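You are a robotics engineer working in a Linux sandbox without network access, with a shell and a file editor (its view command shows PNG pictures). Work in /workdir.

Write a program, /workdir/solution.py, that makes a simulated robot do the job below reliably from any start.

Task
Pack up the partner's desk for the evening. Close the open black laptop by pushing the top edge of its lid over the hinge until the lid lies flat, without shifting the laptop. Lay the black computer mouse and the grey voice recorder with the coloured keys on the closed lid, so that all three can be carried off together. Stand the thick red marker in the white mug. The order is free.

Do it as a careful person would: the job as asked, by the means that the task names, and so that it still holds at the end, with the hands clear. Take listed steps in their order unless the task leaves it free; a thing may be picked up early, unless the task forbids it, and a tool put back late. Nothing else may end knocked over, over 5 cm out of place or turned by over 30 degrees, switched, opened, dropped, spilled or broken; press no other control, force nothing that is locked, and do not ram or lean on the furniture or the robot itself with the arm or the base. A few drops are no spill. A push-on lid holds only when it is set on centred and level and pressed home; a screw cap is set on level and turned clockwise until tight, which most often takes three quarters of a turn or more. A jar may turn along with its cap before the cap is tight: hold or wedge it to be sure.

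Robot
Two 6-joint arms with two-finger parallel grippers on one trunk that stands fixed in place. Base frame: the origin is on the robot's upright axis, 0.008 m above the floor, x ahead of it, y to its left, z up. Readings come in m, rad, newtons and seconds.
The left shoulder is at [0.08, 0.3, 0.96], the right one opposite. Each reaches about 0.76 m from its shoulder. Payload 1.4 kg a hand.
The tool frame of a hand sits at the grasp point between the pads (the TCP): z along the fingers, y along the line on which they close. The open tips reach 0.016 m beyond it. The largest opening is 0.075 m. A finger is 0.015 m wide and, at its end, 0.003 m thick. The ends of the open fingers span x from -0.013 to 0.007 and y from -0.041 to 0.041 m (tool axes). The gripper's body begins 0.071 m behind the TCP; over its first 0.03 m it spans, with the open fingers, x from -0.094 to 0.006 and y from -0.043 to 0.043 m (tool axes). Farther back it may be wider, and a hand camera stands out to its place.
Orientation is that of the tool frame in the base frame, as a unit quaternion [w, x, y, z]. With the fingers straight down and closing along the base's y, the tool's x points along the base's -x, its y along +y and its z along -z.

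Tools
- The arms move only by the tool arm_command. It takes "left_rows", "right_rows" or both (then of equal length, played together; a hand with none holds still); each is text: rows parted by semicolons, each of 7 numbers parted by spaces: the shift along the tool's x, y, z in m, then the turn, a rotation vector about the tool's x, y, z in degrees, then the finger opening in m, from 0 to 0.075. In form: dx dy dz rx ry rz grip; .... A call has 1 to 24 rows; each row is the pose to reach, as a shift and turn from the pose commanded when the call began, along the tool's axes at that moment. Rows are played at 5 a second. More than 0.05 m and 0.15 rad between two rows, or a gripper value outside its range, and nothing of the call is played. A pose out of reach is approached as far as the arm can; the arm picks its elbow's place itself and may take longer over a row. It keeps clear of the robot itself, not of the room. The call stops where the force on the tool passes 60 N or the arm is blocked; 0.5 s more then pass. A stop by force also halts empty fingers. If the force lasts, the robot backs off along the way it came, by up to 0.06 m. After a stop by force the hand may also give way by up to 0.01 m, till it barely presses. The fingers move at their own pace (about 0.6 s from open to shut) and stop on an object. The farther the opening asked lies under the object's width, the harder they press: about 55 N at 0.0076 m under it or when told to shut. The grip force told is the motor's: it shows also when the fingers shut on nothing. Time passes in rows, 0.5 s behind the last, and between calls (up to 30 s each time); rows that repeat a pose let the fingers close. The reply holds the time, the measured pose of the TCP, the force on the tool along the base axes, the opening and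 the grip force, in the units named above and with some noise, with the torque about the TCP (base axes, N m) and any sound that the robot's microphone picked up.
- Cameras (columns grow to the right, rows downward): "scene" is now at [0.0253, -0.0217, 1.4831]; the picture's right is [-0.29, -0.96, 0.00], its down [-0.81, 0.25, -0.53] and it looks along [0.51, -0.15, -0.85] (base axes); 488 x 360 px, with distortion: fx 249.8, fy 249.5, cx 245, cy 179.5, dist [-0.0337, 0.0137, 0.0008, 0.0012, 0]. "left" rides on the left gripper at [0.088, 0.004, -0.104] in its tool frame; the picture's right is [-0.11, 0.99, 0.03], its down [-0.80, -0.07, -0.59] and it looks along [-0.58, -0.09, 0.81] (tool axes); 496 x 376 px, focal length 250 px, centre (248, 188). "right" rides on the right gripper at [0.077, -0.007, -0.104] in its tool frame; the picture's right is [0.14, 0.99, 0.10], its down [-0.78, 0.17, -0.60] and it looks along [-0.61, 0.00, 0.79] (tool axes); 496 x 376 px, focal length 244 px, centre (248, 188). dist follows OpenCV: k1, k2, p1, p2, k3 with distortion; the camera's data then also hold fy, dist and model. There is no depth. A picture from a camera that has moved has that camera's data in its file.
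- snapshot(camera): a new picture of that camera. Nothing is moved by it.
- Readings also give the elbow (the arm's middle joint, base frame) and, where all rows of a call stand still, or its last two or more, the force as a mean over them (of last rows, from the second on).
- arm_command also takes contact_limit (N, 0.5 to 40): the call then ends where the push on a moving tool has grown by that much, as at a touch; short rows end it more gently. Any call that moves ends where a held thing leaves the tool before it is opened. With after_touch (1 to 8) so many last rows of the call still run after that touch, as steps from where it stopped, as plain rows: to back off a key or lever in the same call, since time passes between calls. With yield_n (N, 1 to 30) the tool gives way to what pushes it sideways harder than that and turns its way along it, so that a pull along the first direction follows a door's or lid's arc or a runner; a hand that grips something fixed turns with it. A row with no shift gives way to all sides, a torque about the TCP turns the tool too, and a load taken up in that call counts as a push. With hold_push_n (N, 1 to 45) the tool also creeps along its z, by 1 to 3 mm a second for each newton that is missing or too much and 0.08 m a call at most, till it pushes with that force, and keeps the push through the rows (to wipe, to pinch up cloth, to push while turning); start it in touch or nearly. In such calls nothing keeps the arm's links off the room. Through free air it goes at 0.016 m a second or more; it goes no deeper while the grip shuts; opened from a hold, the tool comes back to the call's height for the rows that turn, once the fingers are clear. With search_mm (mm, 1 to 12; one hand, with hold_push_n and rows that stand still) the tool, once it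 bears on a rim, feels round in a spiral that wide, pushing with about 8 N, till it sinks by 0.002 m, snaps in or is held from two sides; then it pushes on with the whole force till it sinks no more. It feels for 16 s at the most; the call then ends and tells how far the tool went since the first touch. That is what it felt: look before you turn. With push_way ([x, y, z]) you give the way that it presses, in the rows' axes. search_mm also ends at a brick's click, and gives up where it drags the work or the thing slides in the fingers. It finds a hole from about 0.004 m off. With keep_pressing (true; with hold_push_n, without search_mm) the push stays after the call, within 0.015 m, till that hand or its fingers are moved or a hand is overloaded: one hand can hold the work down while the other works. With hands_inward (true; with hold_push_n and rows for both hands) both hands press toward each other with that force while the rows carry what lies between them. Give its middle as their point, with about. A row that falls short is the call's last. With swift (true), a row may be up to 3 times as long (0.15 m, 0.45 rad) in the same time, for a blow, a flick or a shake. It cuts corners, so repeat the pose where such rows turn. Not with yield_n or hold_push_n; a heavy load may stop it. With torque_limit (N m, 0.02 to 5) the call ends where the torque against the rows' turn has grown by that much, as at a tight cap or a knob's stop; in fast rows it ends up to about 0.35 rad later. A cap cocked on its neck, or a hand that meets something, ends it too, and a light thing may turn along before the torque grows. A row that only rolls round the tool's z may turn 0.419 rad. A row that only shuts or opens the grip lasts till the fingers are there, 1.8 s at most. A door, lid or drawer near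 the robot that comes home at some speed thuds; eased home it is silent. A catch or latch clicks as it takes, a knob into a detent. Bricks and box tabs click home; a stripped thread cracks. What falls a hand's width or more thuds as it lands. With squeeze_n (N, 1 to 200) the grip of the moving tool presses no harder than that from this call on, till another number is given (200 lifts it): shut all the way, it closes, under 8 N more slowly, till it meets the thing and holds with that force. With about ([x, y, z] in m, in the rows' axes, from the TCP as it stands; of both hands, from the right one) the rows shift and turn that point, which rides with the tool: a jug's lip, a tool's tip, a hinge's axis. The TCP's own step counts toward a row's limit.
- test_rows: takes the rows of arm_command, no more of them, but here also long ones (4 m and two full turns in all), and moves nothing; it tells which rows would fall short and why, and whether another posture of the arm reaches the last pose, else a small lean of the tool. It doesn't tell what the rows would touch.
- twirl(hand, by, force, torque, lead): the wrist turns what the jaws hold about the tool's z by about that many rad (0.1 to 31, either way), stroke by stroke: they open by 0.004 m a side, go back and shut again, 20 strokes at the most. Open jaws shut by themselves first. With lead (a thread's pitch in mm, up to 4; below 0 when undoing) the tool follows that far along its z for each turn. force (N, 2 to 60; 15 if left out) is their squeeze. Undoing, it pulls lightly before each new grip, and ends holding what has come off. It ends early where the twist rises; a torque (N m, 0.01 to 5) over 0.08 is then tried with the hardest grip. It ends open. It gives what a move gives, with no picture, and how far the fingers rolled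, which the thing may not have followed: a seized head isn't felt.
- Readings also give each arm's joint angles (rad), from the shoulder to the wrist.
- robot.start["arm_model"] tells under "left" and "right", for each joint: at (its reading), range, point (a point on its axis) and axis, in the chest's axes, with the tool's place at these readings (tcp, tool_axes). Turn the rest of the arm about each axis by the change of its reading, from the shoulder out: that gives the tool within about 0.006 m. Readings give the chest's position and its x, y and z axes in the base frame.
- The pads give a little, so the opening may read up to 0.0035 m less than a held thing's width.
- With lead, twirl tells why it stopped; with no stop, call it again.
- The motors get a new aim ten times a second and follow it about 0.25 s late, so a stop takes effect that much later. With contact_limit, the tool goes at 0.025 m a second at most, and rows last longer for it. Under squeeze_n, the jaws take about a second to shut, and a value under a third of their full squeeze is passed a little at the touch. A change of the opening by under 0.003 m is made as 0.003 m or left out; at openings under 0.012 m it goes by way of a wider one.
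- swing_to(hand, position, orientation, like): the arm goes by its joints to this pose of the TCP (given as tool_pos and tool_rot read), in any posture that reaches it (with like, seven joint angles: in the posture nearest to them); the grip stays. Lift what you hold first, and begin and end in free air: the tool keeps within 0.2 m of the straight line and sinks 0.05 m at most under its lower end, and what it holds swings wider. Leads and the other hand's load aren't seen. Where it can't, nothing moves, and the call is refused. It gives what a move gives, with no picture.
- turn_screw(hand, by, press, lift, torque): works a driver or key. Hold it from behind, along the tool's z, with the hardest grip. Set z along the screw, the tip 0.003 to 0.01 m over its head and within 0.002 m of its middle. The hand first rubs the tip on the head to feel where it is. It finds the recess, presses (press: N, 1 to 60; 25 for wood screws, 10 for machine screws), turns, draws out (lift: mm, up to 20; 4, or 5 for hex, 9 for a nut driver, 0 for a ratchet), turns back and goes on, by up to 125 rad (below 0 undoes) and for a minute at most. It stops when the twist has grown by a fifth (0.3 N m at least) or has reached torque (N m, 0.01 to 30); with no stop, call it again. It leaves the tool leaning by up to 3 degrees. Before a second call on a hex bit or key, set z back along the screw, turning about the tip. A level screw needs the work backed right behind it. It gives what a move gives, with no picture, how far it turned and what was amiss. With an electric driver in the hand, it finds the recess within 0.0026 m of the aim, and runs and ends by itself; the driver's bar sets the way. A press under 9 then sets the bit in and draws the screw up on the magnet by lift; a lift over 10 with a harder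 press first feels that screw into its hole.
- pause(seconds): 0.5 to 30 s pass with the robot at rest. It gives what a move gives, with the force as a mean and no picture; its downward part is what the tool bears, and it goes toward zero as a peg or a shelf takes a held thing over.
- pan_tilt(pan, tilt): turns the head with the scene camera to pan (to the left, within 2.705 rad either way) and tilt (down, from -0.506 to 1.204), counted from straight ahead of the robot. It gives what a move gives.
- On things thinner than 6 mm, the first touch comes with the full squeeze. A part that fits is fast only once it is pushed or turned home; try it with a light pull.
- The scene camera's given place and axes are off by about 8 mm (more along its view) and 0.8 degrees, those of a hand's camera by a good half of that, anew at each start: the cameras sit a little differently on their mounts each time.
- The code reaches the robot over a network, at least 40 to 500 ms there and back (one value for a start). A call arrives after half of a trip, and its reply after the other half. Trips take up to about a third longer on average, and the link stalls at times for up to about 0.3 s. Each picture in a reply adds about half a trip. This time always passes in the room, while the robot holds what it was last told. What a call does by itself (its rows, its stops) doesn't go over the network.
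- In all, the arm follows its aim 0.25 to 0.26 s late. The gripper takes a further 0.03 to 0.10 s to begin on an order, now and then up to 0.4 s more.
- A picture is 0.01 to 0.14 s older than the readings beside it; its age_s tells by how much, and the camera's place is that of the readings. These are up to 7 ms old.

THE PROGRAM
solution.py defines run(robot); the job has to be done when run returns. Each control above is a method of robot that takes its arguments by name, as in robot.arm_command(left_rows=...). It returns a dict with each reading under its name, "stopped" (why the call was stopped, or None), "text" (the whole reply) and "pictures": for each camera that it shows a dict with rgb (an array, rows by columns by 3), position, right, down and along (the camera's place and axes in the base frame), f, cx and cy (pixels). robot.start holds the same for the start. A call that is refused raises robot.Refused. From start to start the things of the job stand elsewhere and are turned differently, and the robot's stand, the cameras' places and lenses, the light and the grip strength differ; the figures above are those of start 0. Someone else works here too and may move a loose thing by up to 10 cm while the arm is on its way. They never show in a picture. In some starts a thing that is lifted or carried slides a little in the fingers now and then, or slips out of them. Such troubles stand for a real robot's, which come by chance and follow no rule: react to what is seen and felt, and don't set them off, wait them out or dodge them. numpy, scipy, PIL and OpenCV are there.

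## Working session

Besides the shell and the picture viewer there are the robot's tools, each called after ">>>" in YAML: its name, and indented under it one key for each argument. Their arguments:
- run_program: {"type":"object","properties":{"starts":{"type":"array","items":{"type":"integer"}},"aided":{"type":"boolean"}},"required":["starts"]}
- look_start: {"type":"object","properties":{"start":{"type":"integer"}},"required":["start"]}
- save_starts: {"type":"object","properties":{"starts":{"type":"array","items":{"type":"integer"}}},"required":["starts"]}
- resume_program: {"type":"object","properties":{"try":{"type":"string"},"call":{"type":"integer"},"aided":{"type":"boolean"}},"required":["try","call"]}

Start 0 reads:
time: 0.0
left_tool_pos: [0.3943, 0.3029, 0.8886]
left_tool_rot: [-0.006, 0.0, 1.0, 0.003]
left_force: [-0.3, 0.0, 0.3]
left_moment: [0.01, -0.01, 0.0]
left_width: 0.075
left_grasp_force: 0.1
left_joint angles: [-0.005, 0.464, 0.0, 1.618, 1.072, 1.576, -0.005]
left_elbow: [0.1979, 0.3009, 1.196]
right_tool_pos: [0.3078, -0.5564, 0.8928]
right_tool_rot: [0.011, 0.003, 1.0, -0.008]
right_force: [0.6, 0.3, 0.8]
right_moment: [0.0, -0.01, 0.03]
right_width: 0.075
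right_grasp_force: 0.1
right_joint angles: [-0.723, 0.463, 0.0, 1.599, 1.054, 1.567, -0.717]
right_elbow: [0.1628, -0.391, 1.1962]
chest position: [0.0001, 0.0001, 0.96]
chest axes: [[1.0, 0.0, 0.0], [0.0, 1.0, 0.0], [0.0, 0.0, 1.0]]
head pan, tilt: [-0.295, 1.011]
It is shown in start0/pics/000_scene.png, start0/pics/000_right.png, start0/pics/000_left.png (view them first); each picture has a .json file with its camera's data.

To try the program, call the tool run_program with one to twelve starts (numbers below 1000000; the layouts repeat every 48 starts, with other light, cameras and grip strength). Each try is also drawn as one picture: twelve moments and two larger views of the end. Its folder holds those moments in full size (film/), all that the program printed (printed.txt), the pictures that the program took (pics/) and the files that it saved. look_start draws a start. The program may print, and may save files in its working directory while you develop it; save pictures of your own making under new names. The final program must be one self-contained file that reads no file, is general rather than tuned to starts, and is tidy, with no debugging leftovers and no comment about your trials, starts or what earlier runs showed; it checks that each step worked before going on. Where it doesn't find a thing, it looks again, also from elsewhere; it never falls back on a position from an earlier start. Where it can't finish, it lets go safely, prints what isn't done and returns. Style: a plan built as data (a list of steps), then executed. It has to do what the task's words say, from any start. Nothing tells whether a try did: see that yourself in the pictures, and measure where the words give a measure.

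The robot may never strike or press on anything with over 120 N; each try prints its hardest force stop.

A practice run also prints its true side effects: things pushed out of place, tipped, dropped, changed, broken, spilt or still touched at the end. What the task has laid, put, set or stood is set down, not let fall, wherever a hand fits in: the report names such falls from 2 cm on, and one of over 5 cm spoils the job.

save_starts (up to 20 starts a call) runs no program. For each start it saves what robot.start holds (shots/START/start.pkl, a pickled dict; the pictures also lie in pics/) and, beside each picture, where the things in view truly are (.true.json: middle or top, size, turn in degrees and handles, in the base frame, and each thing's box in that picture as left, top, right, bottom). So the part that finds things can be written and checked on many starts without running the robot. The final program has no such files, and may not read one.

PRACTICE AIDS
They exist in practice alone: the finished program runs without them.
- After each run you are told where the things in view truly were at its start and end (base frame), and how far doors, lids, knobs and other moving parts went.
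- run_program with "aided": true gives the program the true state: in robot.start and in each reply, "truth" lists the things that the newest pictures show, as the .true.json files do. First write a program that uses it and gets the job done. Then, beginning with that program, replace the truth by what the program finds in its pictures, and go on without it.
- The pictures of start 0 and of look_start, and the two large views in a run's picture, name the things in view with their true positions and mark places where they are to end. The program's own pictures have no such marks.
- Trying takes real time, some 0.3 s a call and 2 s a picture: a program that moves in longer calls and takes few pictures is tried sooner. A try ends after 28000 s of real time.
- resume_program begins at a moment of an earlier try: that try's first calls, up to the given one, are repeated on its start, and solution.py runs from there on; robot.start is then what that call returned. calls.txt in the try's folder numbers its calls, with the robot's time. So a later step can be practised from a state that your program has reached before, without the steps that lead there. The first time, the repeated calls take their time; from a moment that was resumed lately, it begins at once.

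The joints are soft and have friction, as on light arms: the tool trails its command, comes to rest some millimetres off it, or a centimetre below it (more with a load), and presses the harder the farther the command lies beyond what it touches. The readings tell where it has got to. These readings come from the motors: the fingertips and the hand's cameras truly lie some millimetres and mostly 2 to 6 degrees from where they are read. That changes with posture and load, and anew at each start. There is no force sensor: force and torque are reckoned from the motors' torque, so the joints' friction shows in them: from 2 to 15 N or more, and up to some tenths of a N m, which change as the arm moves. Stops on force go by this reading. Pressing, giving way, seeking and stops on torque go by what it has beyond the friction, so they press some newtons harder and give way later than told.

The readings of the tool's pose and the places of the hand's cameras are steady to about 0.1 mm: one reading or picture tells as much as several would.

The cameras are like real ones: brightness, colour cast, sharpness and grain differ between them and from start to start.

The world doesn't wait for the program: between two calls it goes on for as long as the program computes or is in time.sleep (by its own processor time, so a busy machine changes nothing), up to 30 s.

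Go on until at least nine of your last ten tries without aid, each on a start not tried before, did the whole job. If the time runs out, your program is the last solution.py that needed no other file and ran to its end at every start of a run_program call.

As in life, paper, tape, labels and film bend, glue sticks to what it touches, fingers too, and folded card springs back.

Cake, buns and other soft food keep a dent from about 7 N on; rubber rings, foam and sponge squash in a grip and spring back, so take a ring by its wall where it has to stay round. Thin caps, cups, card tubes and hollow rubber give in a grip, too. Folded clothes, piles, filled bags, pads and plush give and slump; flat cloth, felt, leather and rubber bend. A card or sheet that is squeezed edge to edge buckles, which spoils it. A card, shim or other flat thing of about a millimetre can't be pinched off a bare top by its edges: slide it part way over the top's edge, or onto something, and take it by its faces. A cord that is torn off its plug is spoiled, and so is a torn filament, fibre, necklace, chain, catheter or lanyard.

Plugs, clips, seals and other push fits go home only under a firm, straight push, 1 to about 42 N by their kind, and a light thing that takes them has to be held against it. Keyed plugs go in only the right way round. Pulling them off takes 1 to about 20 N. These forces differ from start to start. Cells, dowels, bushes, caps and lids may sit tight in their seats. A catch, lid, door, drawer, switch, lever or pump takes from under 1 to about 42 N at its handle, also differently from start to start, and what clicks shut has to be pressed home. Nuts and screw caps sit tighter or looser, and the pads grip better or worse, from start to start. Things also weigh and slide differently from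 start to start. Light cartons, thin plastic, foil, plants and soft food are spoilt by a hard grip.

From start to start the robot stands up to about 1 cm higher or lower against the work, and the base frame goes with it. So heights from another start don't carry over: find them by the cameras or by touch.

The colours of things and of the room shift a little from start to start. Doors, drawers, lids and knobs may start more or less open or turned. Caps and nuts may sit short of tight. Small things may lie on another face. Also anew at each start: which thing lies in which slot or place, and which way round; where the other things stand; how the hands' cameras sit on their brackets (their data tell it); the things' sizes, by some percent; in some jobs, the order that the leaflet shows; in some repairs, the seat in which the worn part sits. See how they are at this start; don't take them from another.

```bash
cd /workdir; ls -laR . | head -50; cat start0/pics/*.json; nproc; python3 -c "import cv2, scipy, numpy; print(cv2.__version__, scipy.__version__, numpy.__version__)"; pip list 2>/dev/null
```

```text
.:
total 16
drwxr-xr-x  4 agent agent 4096 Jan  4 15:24 .
drwxr-xr-x 22 root  root  4096 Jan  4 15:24 ..
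drwxr-xr-x  2 agent agent 4096 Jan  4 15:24 pics
drwxr-xr-x  3 agent agent 4096 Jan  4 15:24 start0

./pics:
total 8
drwxr-xr-x 2 agent agent 4096 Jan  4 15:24 .
drwxr-xr-x 4 agent agent 4096 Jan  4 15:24 ..

./start0:
total 12
drwxr-xr-x 3 agent agent 4096 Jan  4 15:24 .
drwxr-xr-x 4 agent agent 4096 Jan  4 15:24 ..
drwxr-xr-x 2 agent agent 4096 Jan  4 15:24 pics

./start0/pics:
total 788
drwxr-xr-x 2 agent agent   4096 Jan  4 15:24 .
drwxr-xr-x 3 agent agent   4096 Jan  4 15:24 ..
-rw-r--r-- 1 agent agent    200 Jan  1  1970 000_left.json
-rw-r--r-- 1 agent agent 261535 Jan  1  1970 000_left.png
-rw-r--r-- 1 agent agent    200 Jan  1  1970 000_right.json
-rw-r--r-- 1 agent agent 252717 Jan  1  1970 000_right.png
-rw-r--r-- 1 agent agent    276 Jan  1  1970 000_scene.json
-rw-r--r-- 1 agent agent 270162 Jan  1  1970 000_scene.png
{"position": [0.3082, 0.3081, 0.9944], "right": [0.1124, 0.9934, -0.0229], "down": [0.8128, -0.0787, 0.5772], "along": [0.5716, -0.0836, -0.8163], "f": 249.8, "cx": 248.0, "cy": 188.0, "age_s": 0.048}{"position": [0.2274, -0.5628, 0.9955], "right": [-0.1288, 0.9846, -0.1178], "down": [0.7682, 0.1743, 0.6161], "along": [0.6272, -0.0111, -0.7787], "f": 243.7, "cx": 248.0, "cy": 188.0, "age_s": 0.03}{"position": [0.0253, -0.0217, 1.4831], "right": [-0.2911, -0.9567, 0.0], "down": [-0.8107, 0.2467, -0.531], "along": [0.508, -0.1546, -0.8474], "f": 249.8, "cx": 245.0, "cy": 179.5, "fy": 249.5, "dist": [-0.0337, 0.0137, 0.0008, 0.0012, 0], "model": "radial", "age_s": 0.027}2
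4.12.0 1.16.1 2.3.5
```

View /workdir/start0/pics/000_scene.png

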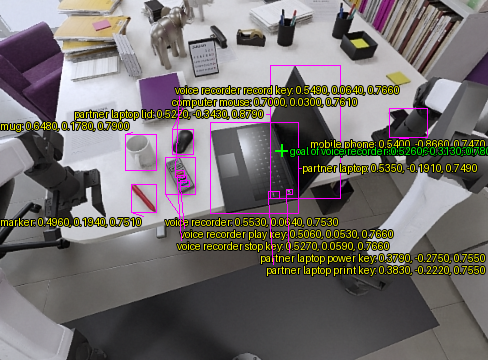

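View /workdir/start0/pics/000_right.png

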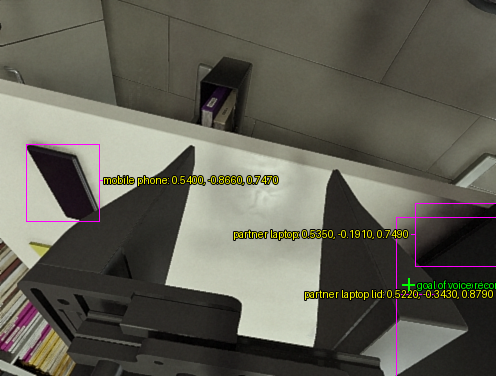

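View /workdir/start0/pics/000_left.png

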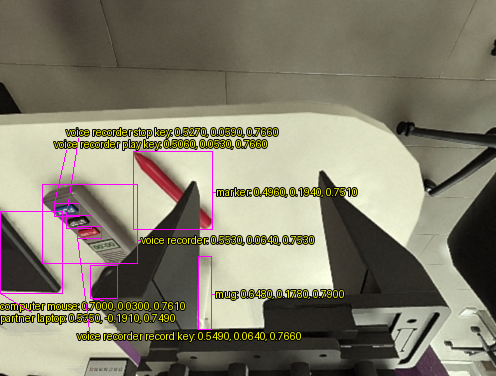

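>>> save_starts:
  starts: [0,1,2,3,4,5,6,7,8,9,10,11,12,13,14,15,16,17,18,19]

```text
shots/0: start.pkl, pics/000_scene.true.json, pics/000_right.true.json, pics/000_left.true.json
shots/1: start.pkl, pics/000_scene.true.json, pics/000_right.true.json, pics/000_left.true.json
shots/2: start.pkl, pics/000_scene.true.json, pics/000_right.true.json, pics/000_left.true.json
shots/3: start.pkl, pics/000_scene.true.json, pics/000_right.true.json, pics/000_left.true.json
shots/4: start.pkl, pics/000_scene.true.json, pics/000_right.true.json, pics/000_left.true.json
shots/5: start.pkl, pics/000_scene.true.json, pics/000_right.true.json, pics/000_left.true.json
shots/6: start.pkl, pics/000_scene.true.json, pics/000_right.true.json, pics/000_left.true.json
shots/7: start.pkl, pics/000_scene.true.json, pics/000_right.true.json, pics/000_left.true.json
shots/8: start.pkl, pics/000_scene.true.json, pics/000_right.true.json, pics/000_left.true.json
shots/9: start.pkl, pics/000_scene.true.json, pics/000_right.true.json, pics/000_left.true.json
shots/10: start.pkl, pics/000_scene.true.json, pics/000_right.true.json, pics/000_left.true.json
shots/11: start.pkl, pics/000_scene.true.json, pics/000_right.true.json, pics/000_left.true.json
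shots/12: start.pkl, pics/000_scene.true.json, pics/000_right.true.json, pics/000_left.true.json
shots/13: start.pkl, pics/000_scene.true.json, pics/000_right.true.json, pics/000_left.true.json
shots/14: start.pkl, pics/000_scene.true.json, pics/000_right.true.json, pics/000_left.true.json
shots/15: start.pkl, pics/000_scene.true.json, pics/000_right.true.json, pics/000_left.true.json
shots/16: start.pkl, pics/000_scene.true.json, pics/000_right.true.json, pics/000_left.true.json
shots/17: start.pkl, pics/000_scene.true.json, pics/000_right.true.json, pics/000_left.true.json
shots/18: start.pkl, pics/000_scene.true.json, pics/000_right.true.json, pics/000_left.true.json
shots/19: start.pkl, pics/000_scene.true.json, pics/000_right.true.json, pics/000_left.true.json
```

>>> look_start:
  start: 1

```text
time: 0.0
left_tool_pos: [0.3965, 0.3008, 0.8869]
left_tool_rot: [-0.001, 0.004, 1.0, 0.003]
left_force: [-0.5, 1.1, 0.8]
left_moment: [0.0, 0.02, 0.0]
left_width: 0.075
left_grasp_force: 0.1
left_joint angles: [0.002, 0.464, 0.0, 1.623, 1.056, 1.578, -0.005]
left_elbow: [0.1981, 0.2999, 1.196]
right_tool_pos: [0.3949, -0.3002, 0.885]
right_tool_rot: [-0.004, -0.004, 1.0, -0.003]
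right_force: [-0.1, 0.1, -0.5]
right_moment: [-0.03, 0.0, 0.02]
right_width: 0.075
right_grasp_force: 0.0
right_joint angles: [0.002, 0.468, 0.0, 1.628, 1.056, 1.576, -0.003]
right_elbow: [0.1989, -0.2998, 1.1957]
chest position: [0.0002, 0.0, 0.96]
chest axes: [[1.0, 0.0, 0.0], [0.0, 1.0, 0.0], [0.0, 0.0, 1.0]]
head pan, tilt: [0.113, 1.084]
pictures: runs/002_start1/pics/000_scene.png, runs/002_start1/pics/000_right.png, runs/002_start1/pics/000_left.png
```

```bash
cd /workdir; ls; ls shots/0 shots/0/pics; cat shots/0/pics/000_scene.true.json; python3 -c "
import pickle
d=pickle.load(open('shots/0/start.pkl','rb'))
for k,v in d.items():
    if k!='pictures': print(k,':',v)
for k,v in d['pictures'].items(): print(k,{a:(b if a!='rgb' else b.shape) for a,b in v.items()})
"
```

```text
pics
runs
shots
start0
shots/0:
pics
start.pkl

shots/0/pics:
000_left.json
000_left.png
000_left.true.json
000_right.json
000_right.png
000_right.true.json
000_scene.json
000_scene.png
000_scene.true.json
{"time_s": 0.0, "things": [{"name": "partner laptop lid", "centre": [0.522, -0.343, 0.879], "handles": [[0.519, -0.371, 0.987]], "moves": "turns", "axis": [1.0, -0.08, 0.01], "pivot": [0.526, -0.311, 0.762], "now": 105.0, "shut_open": [0.0, 105.0], "box": [270, 65, 340, 198]}, {"name": "computer mouse", "centre": [0.7, 0.03, 0.761], "size": [0.062, 0.11, 0.038], "yaw": 54.0, "tilt": 0, "foot_top_z": [0.742, 0.78], "box": [172, 129, 193, 154]}, {"name": "partner laptop", "centre": [0.535, -0.191, 0.749], "size": [0.36, 0.245, 0.015], "yaw": 175.0, "tilt": 0, "foot_top_z": [0.74, 0.758], "box": [210, 122, 298, 213]}, {"name": "voice recorder", "centre": [0.553, 0.064, 0.753], "size": [0.056, 0.14, 0.022], "yaw": -77.0, "tilt": 0, "foot_top_z": [0.742, 0.764], "box": [165, 157, 195, 194]},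 {"name": "marker", "centre": [0.496, 0.194, 0.751], "size": [0.138, 0.015, 0.018], "yaw": 28.0, "tilt": 0, "foot_top_z": [0.742, 0.76], "box": [131, 184, 156, 212]}, {"name": "mug", "centre": [0.648, 0.178, 0.79], "size": [0.116, 0.078, 0.095], "yaw": 171.0, "tilt": 0, "foot_top_z": [0.742, 0.837], "handles": [[0.595, 0.187, 0.798]], "box": [125, 134, 156, 170]}, {"name": "voice recorder play key", "centre": [0.506, 0.053, 0.766], "handles": [[0.506, 0.053, 0.769]], "moves": "slides", "axis": [0.0, 0.0, -1.0], "now": -0.0, "shut_open": [0.0, 0.002], "box": [180, 180, 189, 186]}, {"name": "voice recorder stop key", "centre": [0.527, 0.059, 0.766], "handles": [[0.527, 0.059, 0.769]], "moves": "slides", "axis": [0.0, 0.0, -1.0], "now": -0.0, "shut_open": [0.0, 0.002], "box": [177, 175, 186, 182]}, {"name": "voice recorder record key", "centre": [0.549, 0.064, 0.766], "handles": [[0.549, 0.064, 0.769]], "moves": "slides", "axis": [0.0, 0.0, -1.0], "now": -0.0, "shut_open": [0.0, 0.002], "box": [175, 170, 184, 177]}, {"name": "partner laptop power key", "centre": [0.379, -0.275, 0.755], "handles": [[0.379, -0.275, 0.758]], "moves": "slides", "axis": [0.01, 0.0, -1.0], "now": -0.0, "shut_open": [0.0, 0.002], "box": [286, 189, 292, 194]}, {"name": "partner laptop print key", "centre": [0.383, -0.222, 0.755], "handles": [[0.383, -0.222, 0.758]], "moves": "slides", "axis": [0.01, 0.0, -1.0], "now": -0.0, "shut_open": [0.0, 0.002], "box": [268, 191, 279, 198]}, {"name": "mobile phone", "centre": [0.54, -0.866, 0.747], "size": [0.074, 0.161, 0.01], "yaw": -90.0, "tilt": 0, "foot_top_z": [0.742, 0.752], "box": [389, 108, 427, 137]}]}stopped : None
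text : time: 0.0
left_tool_pos: [0.3943, 0.3029, 0.8886]
left_tool_rot: [-0.006, 0.0, 1.0, 0.003]
left_force: [-0.3, 0.0, 0.3]
left_moment: [0.01, -0.01, 0.0]
left_width: 0.075
left_grasp_force: 0.1
left_joint angles: [-0.005, 0.464, 0.0, 1.618, 1.072, 1.576, -0.005]
left_elbow: [0.1979, 0.3009, 1.196]
right_tool_pos: [0.3078, -0.5564, 0.8928]
right_tool_rot: [0.011, 0.003, 1.0, -0.008]
right_force: [0.6, 0.3, 0.8]
right_moment: [0.0, -0.01, 0.03]
right_width: 0.075
right_grasp_force: 0.1
right_joint angles: [-0.723, 0.463, 0.0, 1.599, 1.054, 1.567, -0.717]
right_elbow: [0.1628, -0.391, 1.1962]
chest position: [0.0001, 0.0001, 0.96]
chest axes: [[1.0, 0.0, 0.0], [0.0, 1.0, 0.0], [0.0, 0.0, 1.0]]
head pan, tilt: [-0.295, 1.011]
time : 0.0
left_tool_pos : [0.3943, 0.3029, 0.8886]
left_tool_rot : [-0.006, 0.0, 1.0, 0.003]
left_force : [-0.3, 0.0, 0.3]
left_moment : [0.01, -0.01, 0.0]
left_width : 0.075
left_grasp_force : 0.1
left_joint angles : [-0.005, 0.464, 0.0, 1.618, 1.072, 1.576, -0.005]
left_elbow : [0.1979, 0.3009, 1.196]
right_tool_pos : [0.3078, -0.5564, 0.8928]
right_tool_rot : [0.011, 0.003, 1.0, -0.008]
right_force : [0.6, 0.3, 0.8]
right_moment : [0.0, -0.01, 0.03]
right_width : 0.075
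right_grasp_force : 0.1
right_joint angles : [-0.723, 0.463, 0.0, 1.599, 1.054, 1.567, -0.717]
right_elbow : [0.1628, -0.391, 1.1962]
chest position : [0.0001, 0.0001, 0.96]
chest axes : [[1.0, 0.0, 0.0], [0.0, 1.0, 0.0], [0.0, 0.0, 1.0]]
head pan, tilt : [-0.295, 1.011]
arm_model : {'left': {'at': [-0.00524, 0.46461, 0.0, 1.61775, 1.07128, 1.57621, -0.00559], 'range': [[-2.58309, 3.01942], [-1.53589, 2.05949], [0.0, 0.0], [0.03491, 3.05433], [-1.53589, 1.53589], [0.03491, 3.10669], [-2.05949, 2.05949]], 'point': [[0.06, 0.3, -0.0409], [0.08, 0.3001, 0.0], [0.08, 0.3001, 0.0], [0.1983, 0.3007, 0.236], [0.4413, 0.302, 0.1684], [0.4799, 0.3022, 0.094], [0.44, 0.3022, 0.0591]], 'axis': [[0.0, 0.0, -1.0], [-0.0052, 1.0, 0.0], [0.0, 0.0, 0.0], [-0.0052, 1.0, 0.0], [-0.0052, 1.0, 0.0], [0.9999, 0.0052, -0.0119], [0.0119, -0.0053, 0.9999]], 'slides': [False, False, False, False, False, False, False], 'tcp': [0.3944, 0.3029, -0.0713], 'tool_axes': [[-0.9999, 0.0003, 0.0119], [0.0004, 1.0, 0.0053], [-0.0119, 0.0053, -0.9999]]}, 'right': {'at': [-0.72257, 0.46181, 0.0, 1.59802, 1.05505, 1.56818, -0.71733], 'range': [[-2.58309, 3.01942], [-1.53589, 2.05949], [0.0, 0.0], [0.03491, 3.05433], [-1.53589, 1.53589], [0.03491, 3.10669], [-2.05949, 2.05949]], 'point': [[0.06, -0.3, -0.0409], [0.075, -0.3132, 0.0], [0.075, -0.3132, 0.0], [0.1633, -0.391, 0.2363], [0.3466, -0.5527, 0.1742], [0.3777, -0.5801, 0.1013], [0.3489, -0.5546, 0.0649]], 'axis': [[0.0, 0.0, 1.0], [0.6614, 0.7501, 0.0], [0.0, 0.0, 0.0], [0.6614, 0.7501, 0.0], [0.6614, 0.7501, 0.0], [-0.7498, 0.6611, -0.0267], [0.0218, -0.0157, -0.9996]], 'slides': [False, False, False, False, False, False, False], 'tcp': [0.3077, -0.5564, -0.067], 'tool_axes': [[-0.9997, 0.0052, -0.0219], [0.0055, 0.9999, -0.0156], [0.0218, -0.0157, -0.9996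]]}}
scene {'position': array([ 0.0253, -0.0217,  1.4831]), 'right': array([-0.2911, -0.9567,  0.    ]), 'down': array([-0.8107,  0.2467, -0.531 ]), 'along': array([ 0.508 , -0.1546, -0.8474]), 'f': 249.8, 'cx': 245.0, 'cy': 179.5, 'fy': 249.5, 'dist': array([-0.0337,  0.0137,  0.0008,  0.0012,  0.    ]), 'model': 'radial', 'age_s': 0.027, 'rgb': (360, 488, 3)}
right {'position': array([ 0.2274, -0.5628,  0.9955]), 'right': array([-0.1288,  0.9846, -0.1178]), 'down': array([0.7682, 0.1743, 0.6161]), 'along': array([ 0.6272, -0.0111, -0.7787]), 'f': 243.7, 'cx': 248.0, 'cy': 188.0, 'age_s': 0.03, 'rgb': (376, 496, 3)}
left {'position': array([0.3082, 0.3081, 0.9944]), 'right': array([ 0.1124,  0.9934, -0.0229]), 'down': array([ 0.8128, -0.0787,  0.5772]), 'along': array([ 0.5716, -0.0836, -0.8163]), 'f': 249.8, 'cx': 248.0, 'cy': 188.0, 'age_s': 0.048, 'rgb': (376, 496, 3)}
```

View /workdir/runs/002_start1/pics/000_scene.png

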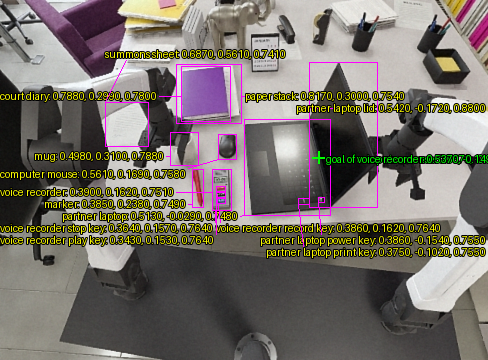

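```bash
cd /workdir; mkdir -p dev; cat > dev/common.py <<'E'
import pickle, json, numpy as np, cv2, os
def load(s):
    d=pickle.load(open(f'/workdir/shots/{s}/start.pkl','rb'))
    T={}
    for c in ['left','right','scene']:
        for t in json.load(open(f'/workdir/shots/{s}/pics/000_{c}.true.json'))['things']:
            T[t['name']]=t
    return d,T
def starts():
    return sorted(int(x) for x in os.listdir('/workdir/shots'))
def sheet(ims,cols,path,scale=1):
    h=max(i.shape[0] for i in ims); w=max(i.shape[1] for i in ims)
    rows=(len(ims)+cols-1)//cols
    S=np.zeros((rows*h,cols*w,3),np.uint8)
    for k,i in enumerate(ims):
        if i.ndim==2: i=np.dstack([i]*3)
        S[k//cols*h:k//cols*h+i.shape[0],k%cols*w:k%cols*w+i.shape[1]]=i
    if scale!=1: S=cv2.resize(S,None,fx=scale,fy=scale,interpolation=cv2.INTER_CUBIC)
    cv2.imwrite(path,S[:,:,::-1])
E
cd dev; python3 -c "
from common import *
ims=[]
for s in starts():
    d,T=load(s)
    im=d['pictures']['scene']['rgb'].copy(); cv2.putText(im,str(s),(5,350),0,0.8,(255,255,0),2); ims.append(im)
    print(s,'L',d['left_tool_pos'],'R',d['right_tool_pos'],d['head pan, tilt'], d['pictures']['scene']['position'])
    for n in ['partner laptop','computer mouse','voice recorder','marker','mug']:
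        t=T.get(n); print('   ',n,t and (t['centre'],t['size'],t['yaw'],t['tilt'],t['foot_top_z']))
    t=T['partner laptop lid']; print('    lid',t['handles'],t['axis'],t['pivot'],t['now'],t['shut_open'])
    print('   ',[k for k in T if 'laptop' not in k and 'recorder' not in k and k not in('mug','marker','computer mouse')])
sheet(ims[:12],3,'/tmp/a.png'); sheet(ims[12:],3,'/tmp/b.png')
"
```

```text
0 L [0.3943, 0.3029, 0.8886] R [0.3078, -0.5564, 0.8928] [-0.295, 1.011] [ 0.0253 -0.0217  1.4831]
    partner laptop ([0.535, -0.191, 0.749], [0.36, 0.245, 0.015], 175.0, 0, [0.74, 0.758])
    computer mouse ([0.7, 0.03, 0.761], [0.062, 0.11, 0.038], 54.0, 0, [0.742, 0.78])
    voice recorder ([0.553, 0.064, 0.753], [0.056, 0.14, 0.022], -77.0, 0, [0.742, 0.764])
    marker ([0.496, 0.194, 0.751], [0.138, 0.015, 0.018], 28.0, 0, [0.742, 0.76])
    mug ([0.648, 0.178, 0.79], [0.116, 0.078, 0.095], 171.0, 0, [0.742, 0.837])
    lid [[0.519, -0.371, 0.987]] [1.0, -0.08, 0.01] [0.526, -0.311, 0.762] 105.0 [0.0, 105.0]
    ['mobile phone']
1 L [0.3965, 0.3008, 0.8869] R [0.3949, -0.3002, 0.885] [0.113, 1.084] [0.0227 0.0079 1.4779]
    partner laptop ([0.513, -0.029, 0.748], [0.36, 0.245, 0.015], -169.0, 0, [0.74, 0.755])
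    computer mouse ([0.561, 0.169, 0.758], [0.063, 0.107, 0.036], -84.0, 0, [0.74, 0.777])
    voice recorder ([0.39, 0.162, 0.751], [0.056, 0.14, 0.022], -79.0, 0, [0.74, 0.762])
    marker ([0.385, 0.238, 0.749], [0.138, 0.015, 0.018], 20.0, 0, [0.74, 0.758])
    mug ([0.498, 0.31, 0.788], [0.116, 0.078, 0.095], -179.0, 0, [0.74, 0.835])
    lid [[0.546, -0.192, 0.989]] [0.98, 0.2, 0.0] [0.537, -0.147, 0.761] 101.3 [0.0, 105.0]
    ['court diary', 'summons sheet', 'paper stack']
2 L [0.3964, 0.3016, 0.8847] R [0.303, -0.3013, 0.8845] [-0.34, 0.923] [ 0.03   -0.0268  1.4899]
    partner laptop ([0.664, -0.223, 0.764], [0.36, 0.245, 0.015], 101.0, 0, [0.756, 0.771])
    computer mouse ([0.642, 0.13, 0.775], [0.064, 0.113, 0.037], -171.0, 0, [0.756, 0.794])
    voice recorder ([0.464, 0.117, 0.767], [0.056, 0.14, 0.022], 85.0, 0, [0.756, 0.778])
    marker ([0.509, 0.232, 0.765], [0.138, 0.015, 0.018], -73.0, 0, [0.756, 0.774])
    mug ([0.605, 0.26, 0.804], [0.116, 0.078, 0.095], 138.0, 0, [0.756, 0.851])
    lid [[0.488, -0.256, 1.002]] [0.18, -0.98, 0.0] [0.546, -0.245, 0.777] 104.7 [0.0, 105.0]
    []
3 L [0.3976, 0.2998, 0.8855] R [0.3969, -0.3008, 0.8843] [-0.065, 0.934] [ 0.0336 -0.0052  1.489 ]
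    partner laptop ([0.458, -0.305, 0.755], [0.36, 0.245, 0.015], -98.0, 0, [0.747, 0.762])
    computer mouse ([0.611, -0.034, 0.768], [0.059, 0.121, 0.04], -83.0, 0, [0.747, 0.788])
    voice recorder ([0.435, 0.058, 0.758], [0.056, 0.14, 0.022], 133.0, 0, [0.747, 0.769])
    marker ([0.436, 0.341, 0.756], [0.138, 0.015, 0.018], -87.0, 0, [0.747, 0.765])
    mug ([0.625, 0.204, 0.795], [0.116, 0.078, 0.095], 63.0, 0, [0.747, 0.842])
    lid [[0.637, -0.33, 0.993]] [0.14, 0.99, 0.0] [0.577, -0.322, 0.768] 105.0 [0.0, 105.0]
    ['summons sheet']
4 L [0.3938, 0.302, 0.8923] R [0.3986, -0.3013, 0.8844] [-0.152, 0.761] [ 0.043  -0.0136  1.5038]
    partner laptop ([0.536, -0.175, 0.766], [0.36, 0.245, 0.015], -92.0, 0, [0.758, 0.773])
    computer mouse ([0.642, 0.173, 0.776], [0.068, 0.119, 0.036], 101.0, 0, [0.758, 0.794])
    voice recorder ([0.458, 0.126, 0.769], [0.056, 0.14, 0.022], 97.0, 0, [0.758, 0.78])
    marker ([0.517, 0.249, 0.767], [0.138, 0.015, 0.018], -71.0, 0, [0.758, 0.776])
    mug ([0.624, 0.305, 0.806], [0.116, 0.078, 0.095], 178.0, 0, [0.758, 0.853])
    lid [[0.703, -0.181, 1.007]] [0.04, 1.0, 0.0] [0.657, -0.18, 0.779] 101.5 [0.0, 105.0]
    []
5 L [0.3976, 0.2975, 0.885] R [0.396, -0.3031, 0.8844] [-0.274, 0.922] [ 0.0316 -0.0219  1.49  ]
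    partner laptop ([0.457, -0.231, 0.761], [0.36, 0.245, 0.015], -108.0, 0, [0.754, 0.769])
    computer mouse ([0.67, 0.046, 0.771], [0.064, 0.106, 0.035], 107.0, 0, [0.754, 0.789])
    voice recorder ([0.478, 0.068, 0.765], [0.056, 0.14, 0.022], 14.0, 0, [0.754, 0.776])
    marker ([0.557, 0.281, 0.763], [0.138, 0.015, 0.018], 158.0, 0, [0.754, 0.772])
    mug ([0.667, 0.185, 0.801], [0.116, 0.078, 0.095], -84.0, 0, [0.754, 0.849])
    lid [[0.618, -0.284, 1.002]] [0.31, 0.95, 0.0] [0.571, -0.268, 0.774] 102.3 [0.0, 105.0]
    []
6 L [0.3988, 0.3029, 0.8852] R [0.3162, -0.5532, 0.8901] [-0.073, 1.033] [ 0.0267 -0.0052  1.4815]
    partner laptop ([0.54, -0.19, 0.762], [0.36, 0.245, 0.015], -171.0, 0, [0.755, 0.77])
    computer mouse ([0.634, 0.069, 0.773], [0.066, 0.104, 0.036], 165.0, 0, [0.755, 0.791])
    voice recorder ([0.468, 0.071, 0.766], [0.056, 0.14, 0.022], 104.0, 0, [0.755, 0.777])
    marker ([0.492, 0.277, 0.764], [0.138, 0.015, 0.018], 90.0, 0, [0.755, 0.773])
    mug ([0.656, 0.206, 0.802], [0.116, 0.078, 0.095], 92.0, 0, [0.755, 0.85])
    lid [[0.568, -0.368, 1.001]] [0.99, 0.15, 0.0] [0.559, -0.309, 0.775] 105.0 [0.0, 105.0]
    ['mobile phone', 'summons sheet']
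7 L [0.3937, 0.3029, 0.8885] R [0.3772, -0.4082, 0.8845] [-0.002, 0.942] [ 3.3300e-02 -1.0000e-04  1.4884e+00]
    partner laptop ([0.49, -0.119, 0.755], [0.36, 0.245, 0.015], 175.0, 0, [0.747, 0.762])
    computer mouse ([0.591, 0.054, 0.767], [0.063, 0.12, 0.04], -90.0, 0, [0.747, 0.788])
    voice recorder ([0.408, 0.135, 0.758], [0.056, 0.14, 0.022], 91.0, 0, [0.747, 0.769])
    marker ([0.416, 0.276, 0.756], [0.138, 0.015, 0.018], 173.0, 0, [0.747, 0.765])
    mug ([0.549, 0.222, 0.795], [0.116, 0.078, 0.095], 63.0, 0, [0.747, 0.842])
    lid [[0.473, -0.299, 0.993]] [1.0, -0.09, 0.0] [0.479, -0.239, 0.768] 105.0 [0.0, 105.0]
    ['summons sheet']
8 L [0.3962, 0.3006, 0.8846] R [0.3968, -0.3026, 0.8841] [-0.005, 0.764] [ 4.3800e-02 -4.0000e-04  1.5034e+00]
    partner laptop ([0.589, -0.122, 0.767], [0.36, 0.245, 0.015], -82.0, 0, [0.759, 0.774])
    computer mouse ([0.625, 0.131, 0.78], [0.06, 0.119, 0.04], 71.0, 0, [0.759, 0.8])
    voice recorder ([0.452, 0.141, 0.77], [0.056, 0.14, 0.022], -100.0, 0, [0.759, 0.781])
    marker ([0.422, 0.315, 0.768], [0.138, 0.015, 0.018], -117.0, 0, [0.759, 0.777])
    mug ([0.593, 0.291, 0.807], [0.116, 0.078, 0.095], 78.0, 0, [0.759, 0.854])
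    lid [[0.768, -0.097, 1.005]] [-0.14, 0.99, 0.0] [0.709, -0.105, 0.78] 105.0 [0.0, 105.0]
    ['summons sheet']
9 L [0.3964, 0.2999, 0.8862] R [0.3944, -0.3028, 0.8858] [0.061, 1.052] [0.0253 0.0043 1.4801]
    partner laptop ([0.585, -0.054, 0.751], [0.36, 0.245, 0.015], 179.0, 0, [0.744, 0.759])
    computer mouse ([0.643, 0.152, 0.762], [0.068, 0.112, 0.035], 75.0, 0, [0.744, 0.779])
    voice recorder ([0.477, 0.182, 0.755], [0.056, 0.14, 0.022], 10.0, 0, [0.744, 0.766])
    marker ([0.443, 0.379, 0.753], [0.138, 0.015, 0.018], 77.0, 0, [0.744, 0.762])
    mug ([0.526, 0.36, 0.791], [0.116, 0.078, 0.095], -150.0, 0, [0.744, 0.839])
    lid [[0.582, -0.234, 0.989]] [1.0, -0.02, 0.0] [0.583, -0.174, 0.764] 105.0 [0.0, 105.0]
    []
10 L [0.397, 0.3014, 0.8861] R [0.3458, -0.518, 0.8921] [-0.176, 1.087] [ 0.0219 -0.012   1.4777]
    partner laptop ([0.504, -0.135, 0.751], [0.36, 0.245, 0.015], -161.0, 0, [0.744, 0.759])
    computer mouse ([0.609, 0.191, 0.764], [0.06, 0.12, 0.039], 176.0, 0, [0.744, 0.783])
    voice recorder ([0.436, 0.139, 0.755], [0.056, 0.14, 0.022], 134.0, 0, [0.744, 0.766])
    marker ([0.397, 0.294, 0.753], [0.138, 0.015, 0.018], 103.0, 0, [0.744, 0.762])
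    mug ([0.493, 0.313, 0.791], [0.116, 0.078, 0.095], 107.0, 0, [0.744, 0.839])
    lid [[0.562, -0.307, 0.99]] [0.95, 0.32, 0.0] [0.543, -0.249, 0.764] 105.0 [0.0, 105.0]
    ['mobile phone', 'summons sheet', 'court diary']
11 L [0.3965, 0.3018, 0.8848] R [0.3782, -0.41, 0.8843] [-0.059, 1.141] [ 0.0185 -0.0038  1.4741]
    partner laptop ([0.534, -0.13, 0.76], [0.36, 0.245, 0.015], 174.0, 1, [0.751, 0.77])
    computer mouse ([0.63, 0.132, 0.772], [0.061, 0.114, 0.039], -54.0, 0, [0.753, 0.792])
    voice recorder ([0.452, 0.116, 0.764], [0.056, 0.14, 0.022], -88.0, 0, [0.753, 0.775])
    marker ([0.37, 0.278, 0.762], [0.138, 0.015, 0.018], -104.0, 0, [0.753, 0.771])
    mug ([0.496, 0.362, 0.8], [0.116, 0.078, 0.095], 108.0, 0, [0.753, 0.848])
    lid [[0.514, -0.312, 0.997]] [1.0, -0.1, 0.01] [0.522, -0.25, 0.772] 105.0 [0.0, 105.0]
    ['summons sheet', 'mobile phone']
12 L [0.3971, 0.303, 0.8857] R [0.3775, -0.41, 0.8854] [0.056, 1.044] [0.026  0.004  1.4807]
    partner laptop ([0.544, -0.112, 0.767], [0.36, 0.245, 0.015], -173.0, 0, [0.759, 0.774])
    computer mouse ([0.611, 0.129, 0.777], [0.06, 0.105, 0.035], -12.0, 0, [0.759, 0.794])
    voice recorder ([0.472, 0.114, 0.77], [0.056, 0.14, 0.022], 34.0, 0, [0.759, 0.781])
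    marker ([0.425, 0.328, 0.768], [0.138, 0.015, 0.018], 86.0, 0, [0.759, 0.777])
    mug ([0.589, 0.285, 0.807], [0.116, 0.078, 0.095], 20.0, 0, [0.759, 0.854])
    lid [[0.567, -0.291, 1.005]] [0.99, 0.13, 0.0] [0.559, -0.232, 0.78] 105.0 [0.0, 105.0]
    ['summons sheet']
13 L [0.393, 0.3016, 0.8907] R [0.2867, -0.5781, 0.8904] [-0.147, 0.791] [ 0.0415 -0.0129  1.5011]
    partner laptop ([0.521, -0.256, 0.761], [0.36, 0.245, 0.015], 171.0, 0, [0.754, 0.769])
    computer mouse ([0.581, 0.028, 0.773], [0.061, 0.118, 0.039], 163.0, 0, [0.754, 0.793])
    voice recorder ([0.455, 0.048, 0.765], [0.056, 0.14, 0.022], 4.0, 0, [0.754, 0.776])
    marker ([0.433, 0.208, 0.763], [0.138, 0.015, 0.018], -101.0, 0, [0.754, 0.772])
    mug ([0.624, 0.151, 0.801], [0.116, 0.078, 0.095], 142.0, 0, [0.754, 0.849])
    lid [[0.494, -0.418, 1.003]] [0.99, -0.16, 0.0] [0.501, -0.375, 0.774] 100.7 [0.0, 105.0]
    ['mobile phone', 'summons sheet']
14 L [0.3965, 0.2976, 0.8866] R [0.3788, -0.4084, 0.8858] [-0.056, 0.874] [ 0.0378 -0.0047  1.4937]
    partner laptop ([0.568, -0.133, 0.765], [0.36, 0.245, 0.015], 175.0, 0, [0.757, 0.772])
    computer mouse ([0.603, 0.098, 0.775], [0.058, 0.113, 0.036], 167.0, 0, [0.757, 0.793])
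    voice recorder ([0.498, 0.094, 0.768], [0.056, 0.14, 0.022], -6.0, 0, [0.757, 0.779])
    marker ([0.495, 0.25, 0.766], [0.138, 0.015, 0.018], 87.0, 0, [0.757, 0.775])
    mug ([0.626, 0.25, 0.805], [0.116, 0.078, 0.095], -166.0, 0, [0.757, 0.852])
    lid [[0.553, -0.313, 1.003]] [1.0, -0.08, 0.0] [0.558, -0.253, 0.778] 105.0 [0.0, 105.0]
    ['summons sheet']
15 L [0.3932, 0.2993, 0.8891] R [0.398, -0.3003, 0.8841] [-0.035, 1.051] [ 0.0256 -0.0024  1.4803]
    partner laptop ([0.656, -0.173, 0.76], [0.36, 0.245, 0.015], 109.0, 0, [0.752, 0.767])
    computer mouse ([0.679, 0.148, 0.771], [0.061, 0.106, 0.038], -156.0, 0, [0.752, 0.79])
    voice recorder ([0.589, 0.135, 0.763], [0.056, 0.14, 0.022], -8.0, 0, [0.752, 0.774])
    marker ([0.519, 0.171, 0.761], [0.138, 0.015, 0.018], -86.0, 0, [0.752, 0.77])
    mug ([0.644, 0.323, 0.8], [0.116, 0.078, 0.095], 28.0, 0, [0.752, 0.847])
    lid [[0.5, -0.228, 1.002]] [0.33, -0.94, 0.0] [0.542, -0.213, 0.773] 101.0 [0.0, 105.0]
    []
16 L [0.3983, 0.2996, 0.8865] R [0.3938, -0.3023, 0.8846] [-0.113, 0.93] [ 0.0336 -0.0091  1.4894]
    partner laptop ([0.517, -0.194, 0.751], [0.36, 0.245, 0.015], -94.0, 0, [0.744, 0.759])
    computer mouse ([0.607, 0.12, 0.762], [0.065, 0.11, 0.036], 174.0, 0, [0.744, 0.78])
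    voice recorder ([0.425, 0.215, 0.755], [0.056, 0.14, 0.022], -172.0, 0, [0.744, 0.766])
    marker ([0.396, 0.359, 0.753], [0.138, 0.015, 0.018], -28.0, 0, [0.744, 0.762])
    mug ([0.546, 0.306, 0.791], [0.116, 0.078, 0.095], 110.0, 0, [0.744, 0.839])
    lid [[0.697, -0.206, 0.989]] [0.07, 1.0, 0.0] [0.637, -0.202, 0.764] 105.0 [0.0, 105.0]
    ['court diary', 'summons sheet']
17 L [0.397, 0.2982, 0.8868] R [0.3304, -0.527, 0.8884] [-0.166, 0.953] [ 0.0315 -0.0129  1.4876]
    partner laptop ([0.553, -0.136, 0.756], [0.36, 0.245, 0.015], -180.0, 0, [0.749, 0.764])
    computer mouse ([0.601, 0.059, 0.768], [0.064, 0.106, 0.038], 117.0, 0, [0.749, 0.787])
    voice recorder ([0.453, 0.106, 0.76], [0.056, 0.14, 0.022], -178.0, 0, [0.749, 0.771])
    marker ([0.529, 0.347, 0.758], [0.138, 0.015, 0.018], 177.0, 0, [0.749, 0.766])
    mug ([0.594, 0.241, 0.796], [0.116, 0.078, 0.095], 69.0, 0, [0.749, 0.844])
    lid [[0.553, -0.303, 0.997]] [1.0, 0.0, 0.0] [0.553, -0.257, 0.769] 101.5 [0.0, 105.0]
    ['mobile phone']
18 L [0.396, 0.3007, 0.8857] R [0.2939, -0.5702, 0.8823] [-0.093, 0.977] [ 0.0306 -0.007   1.4856]
    partner laptop ([0.566, -0.3, 0.754], [0.36, 0.245, 0.015], -174.0, 0, [0.747, 0.762])
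    computer mouse ([0.635, 0.104, 0.766], [0.068, 0.119, 0.039], -173.0, 0, [0.747, 0.786])
    voice recorder ([0.474, 0.084, 0.758], [0.056, 0.14, 0.022], 102.0, 0, [0.747, 0.769])
    marker ([0.441, 0.219, 0.756], [0.138, 0.015, 0.018], -54.0, 0, [0.747, 0.765])
    mug ([0.586, 0.319, 0.794], [0.116, 0.078, 0.095], 72.0, 0, [0.747, 0.842])
    lid [[0.584, -0.48, 0.992]] [0.99, 0.1, 0.0] [0.578, -0.42, 0.767] 105.0 [0.0, 105.0]
    ['mobile phone', 'summons sheet']
19 L [0.3966, 0.2989, 0.8853] R [0.2689, -0.5849, 0.8857] [-0.003, 0.932] [ 3.4000e-02 -3.0000e-04  1.4893e+00]
    partner laptop ([0.642, -0.361, 0.756], [0.36, 0.245, 0.015], 107.0, 0, [0.748, 0.763])
    computer mouse ([0.757, -0.02, 0.768], [0.064, 0.109, 0.04], -4.0, 0, [0.748, 0.788])
    voice recorder ([0.564, -0.034, 0.759], [0.056, 0.14, 0.022], 70.0, 0, [0.748, 0.77])
    marker ([0.539, 0.241, 0.757], [0.138, 0.015, 0.018], 68.0, 0, [0.748, 0.766])
    mug ([0.647, 0.152, 0.796], [0.116, 0.078, 0.095], -17.0, 0, [0.748, 0.843])
    lid [[0.473, -0.413, 0.995]] [0.3, -0.95, 0.0] [0.527, -0.396, 0.769] 103.9 [0.0, 105.0]
    []
```

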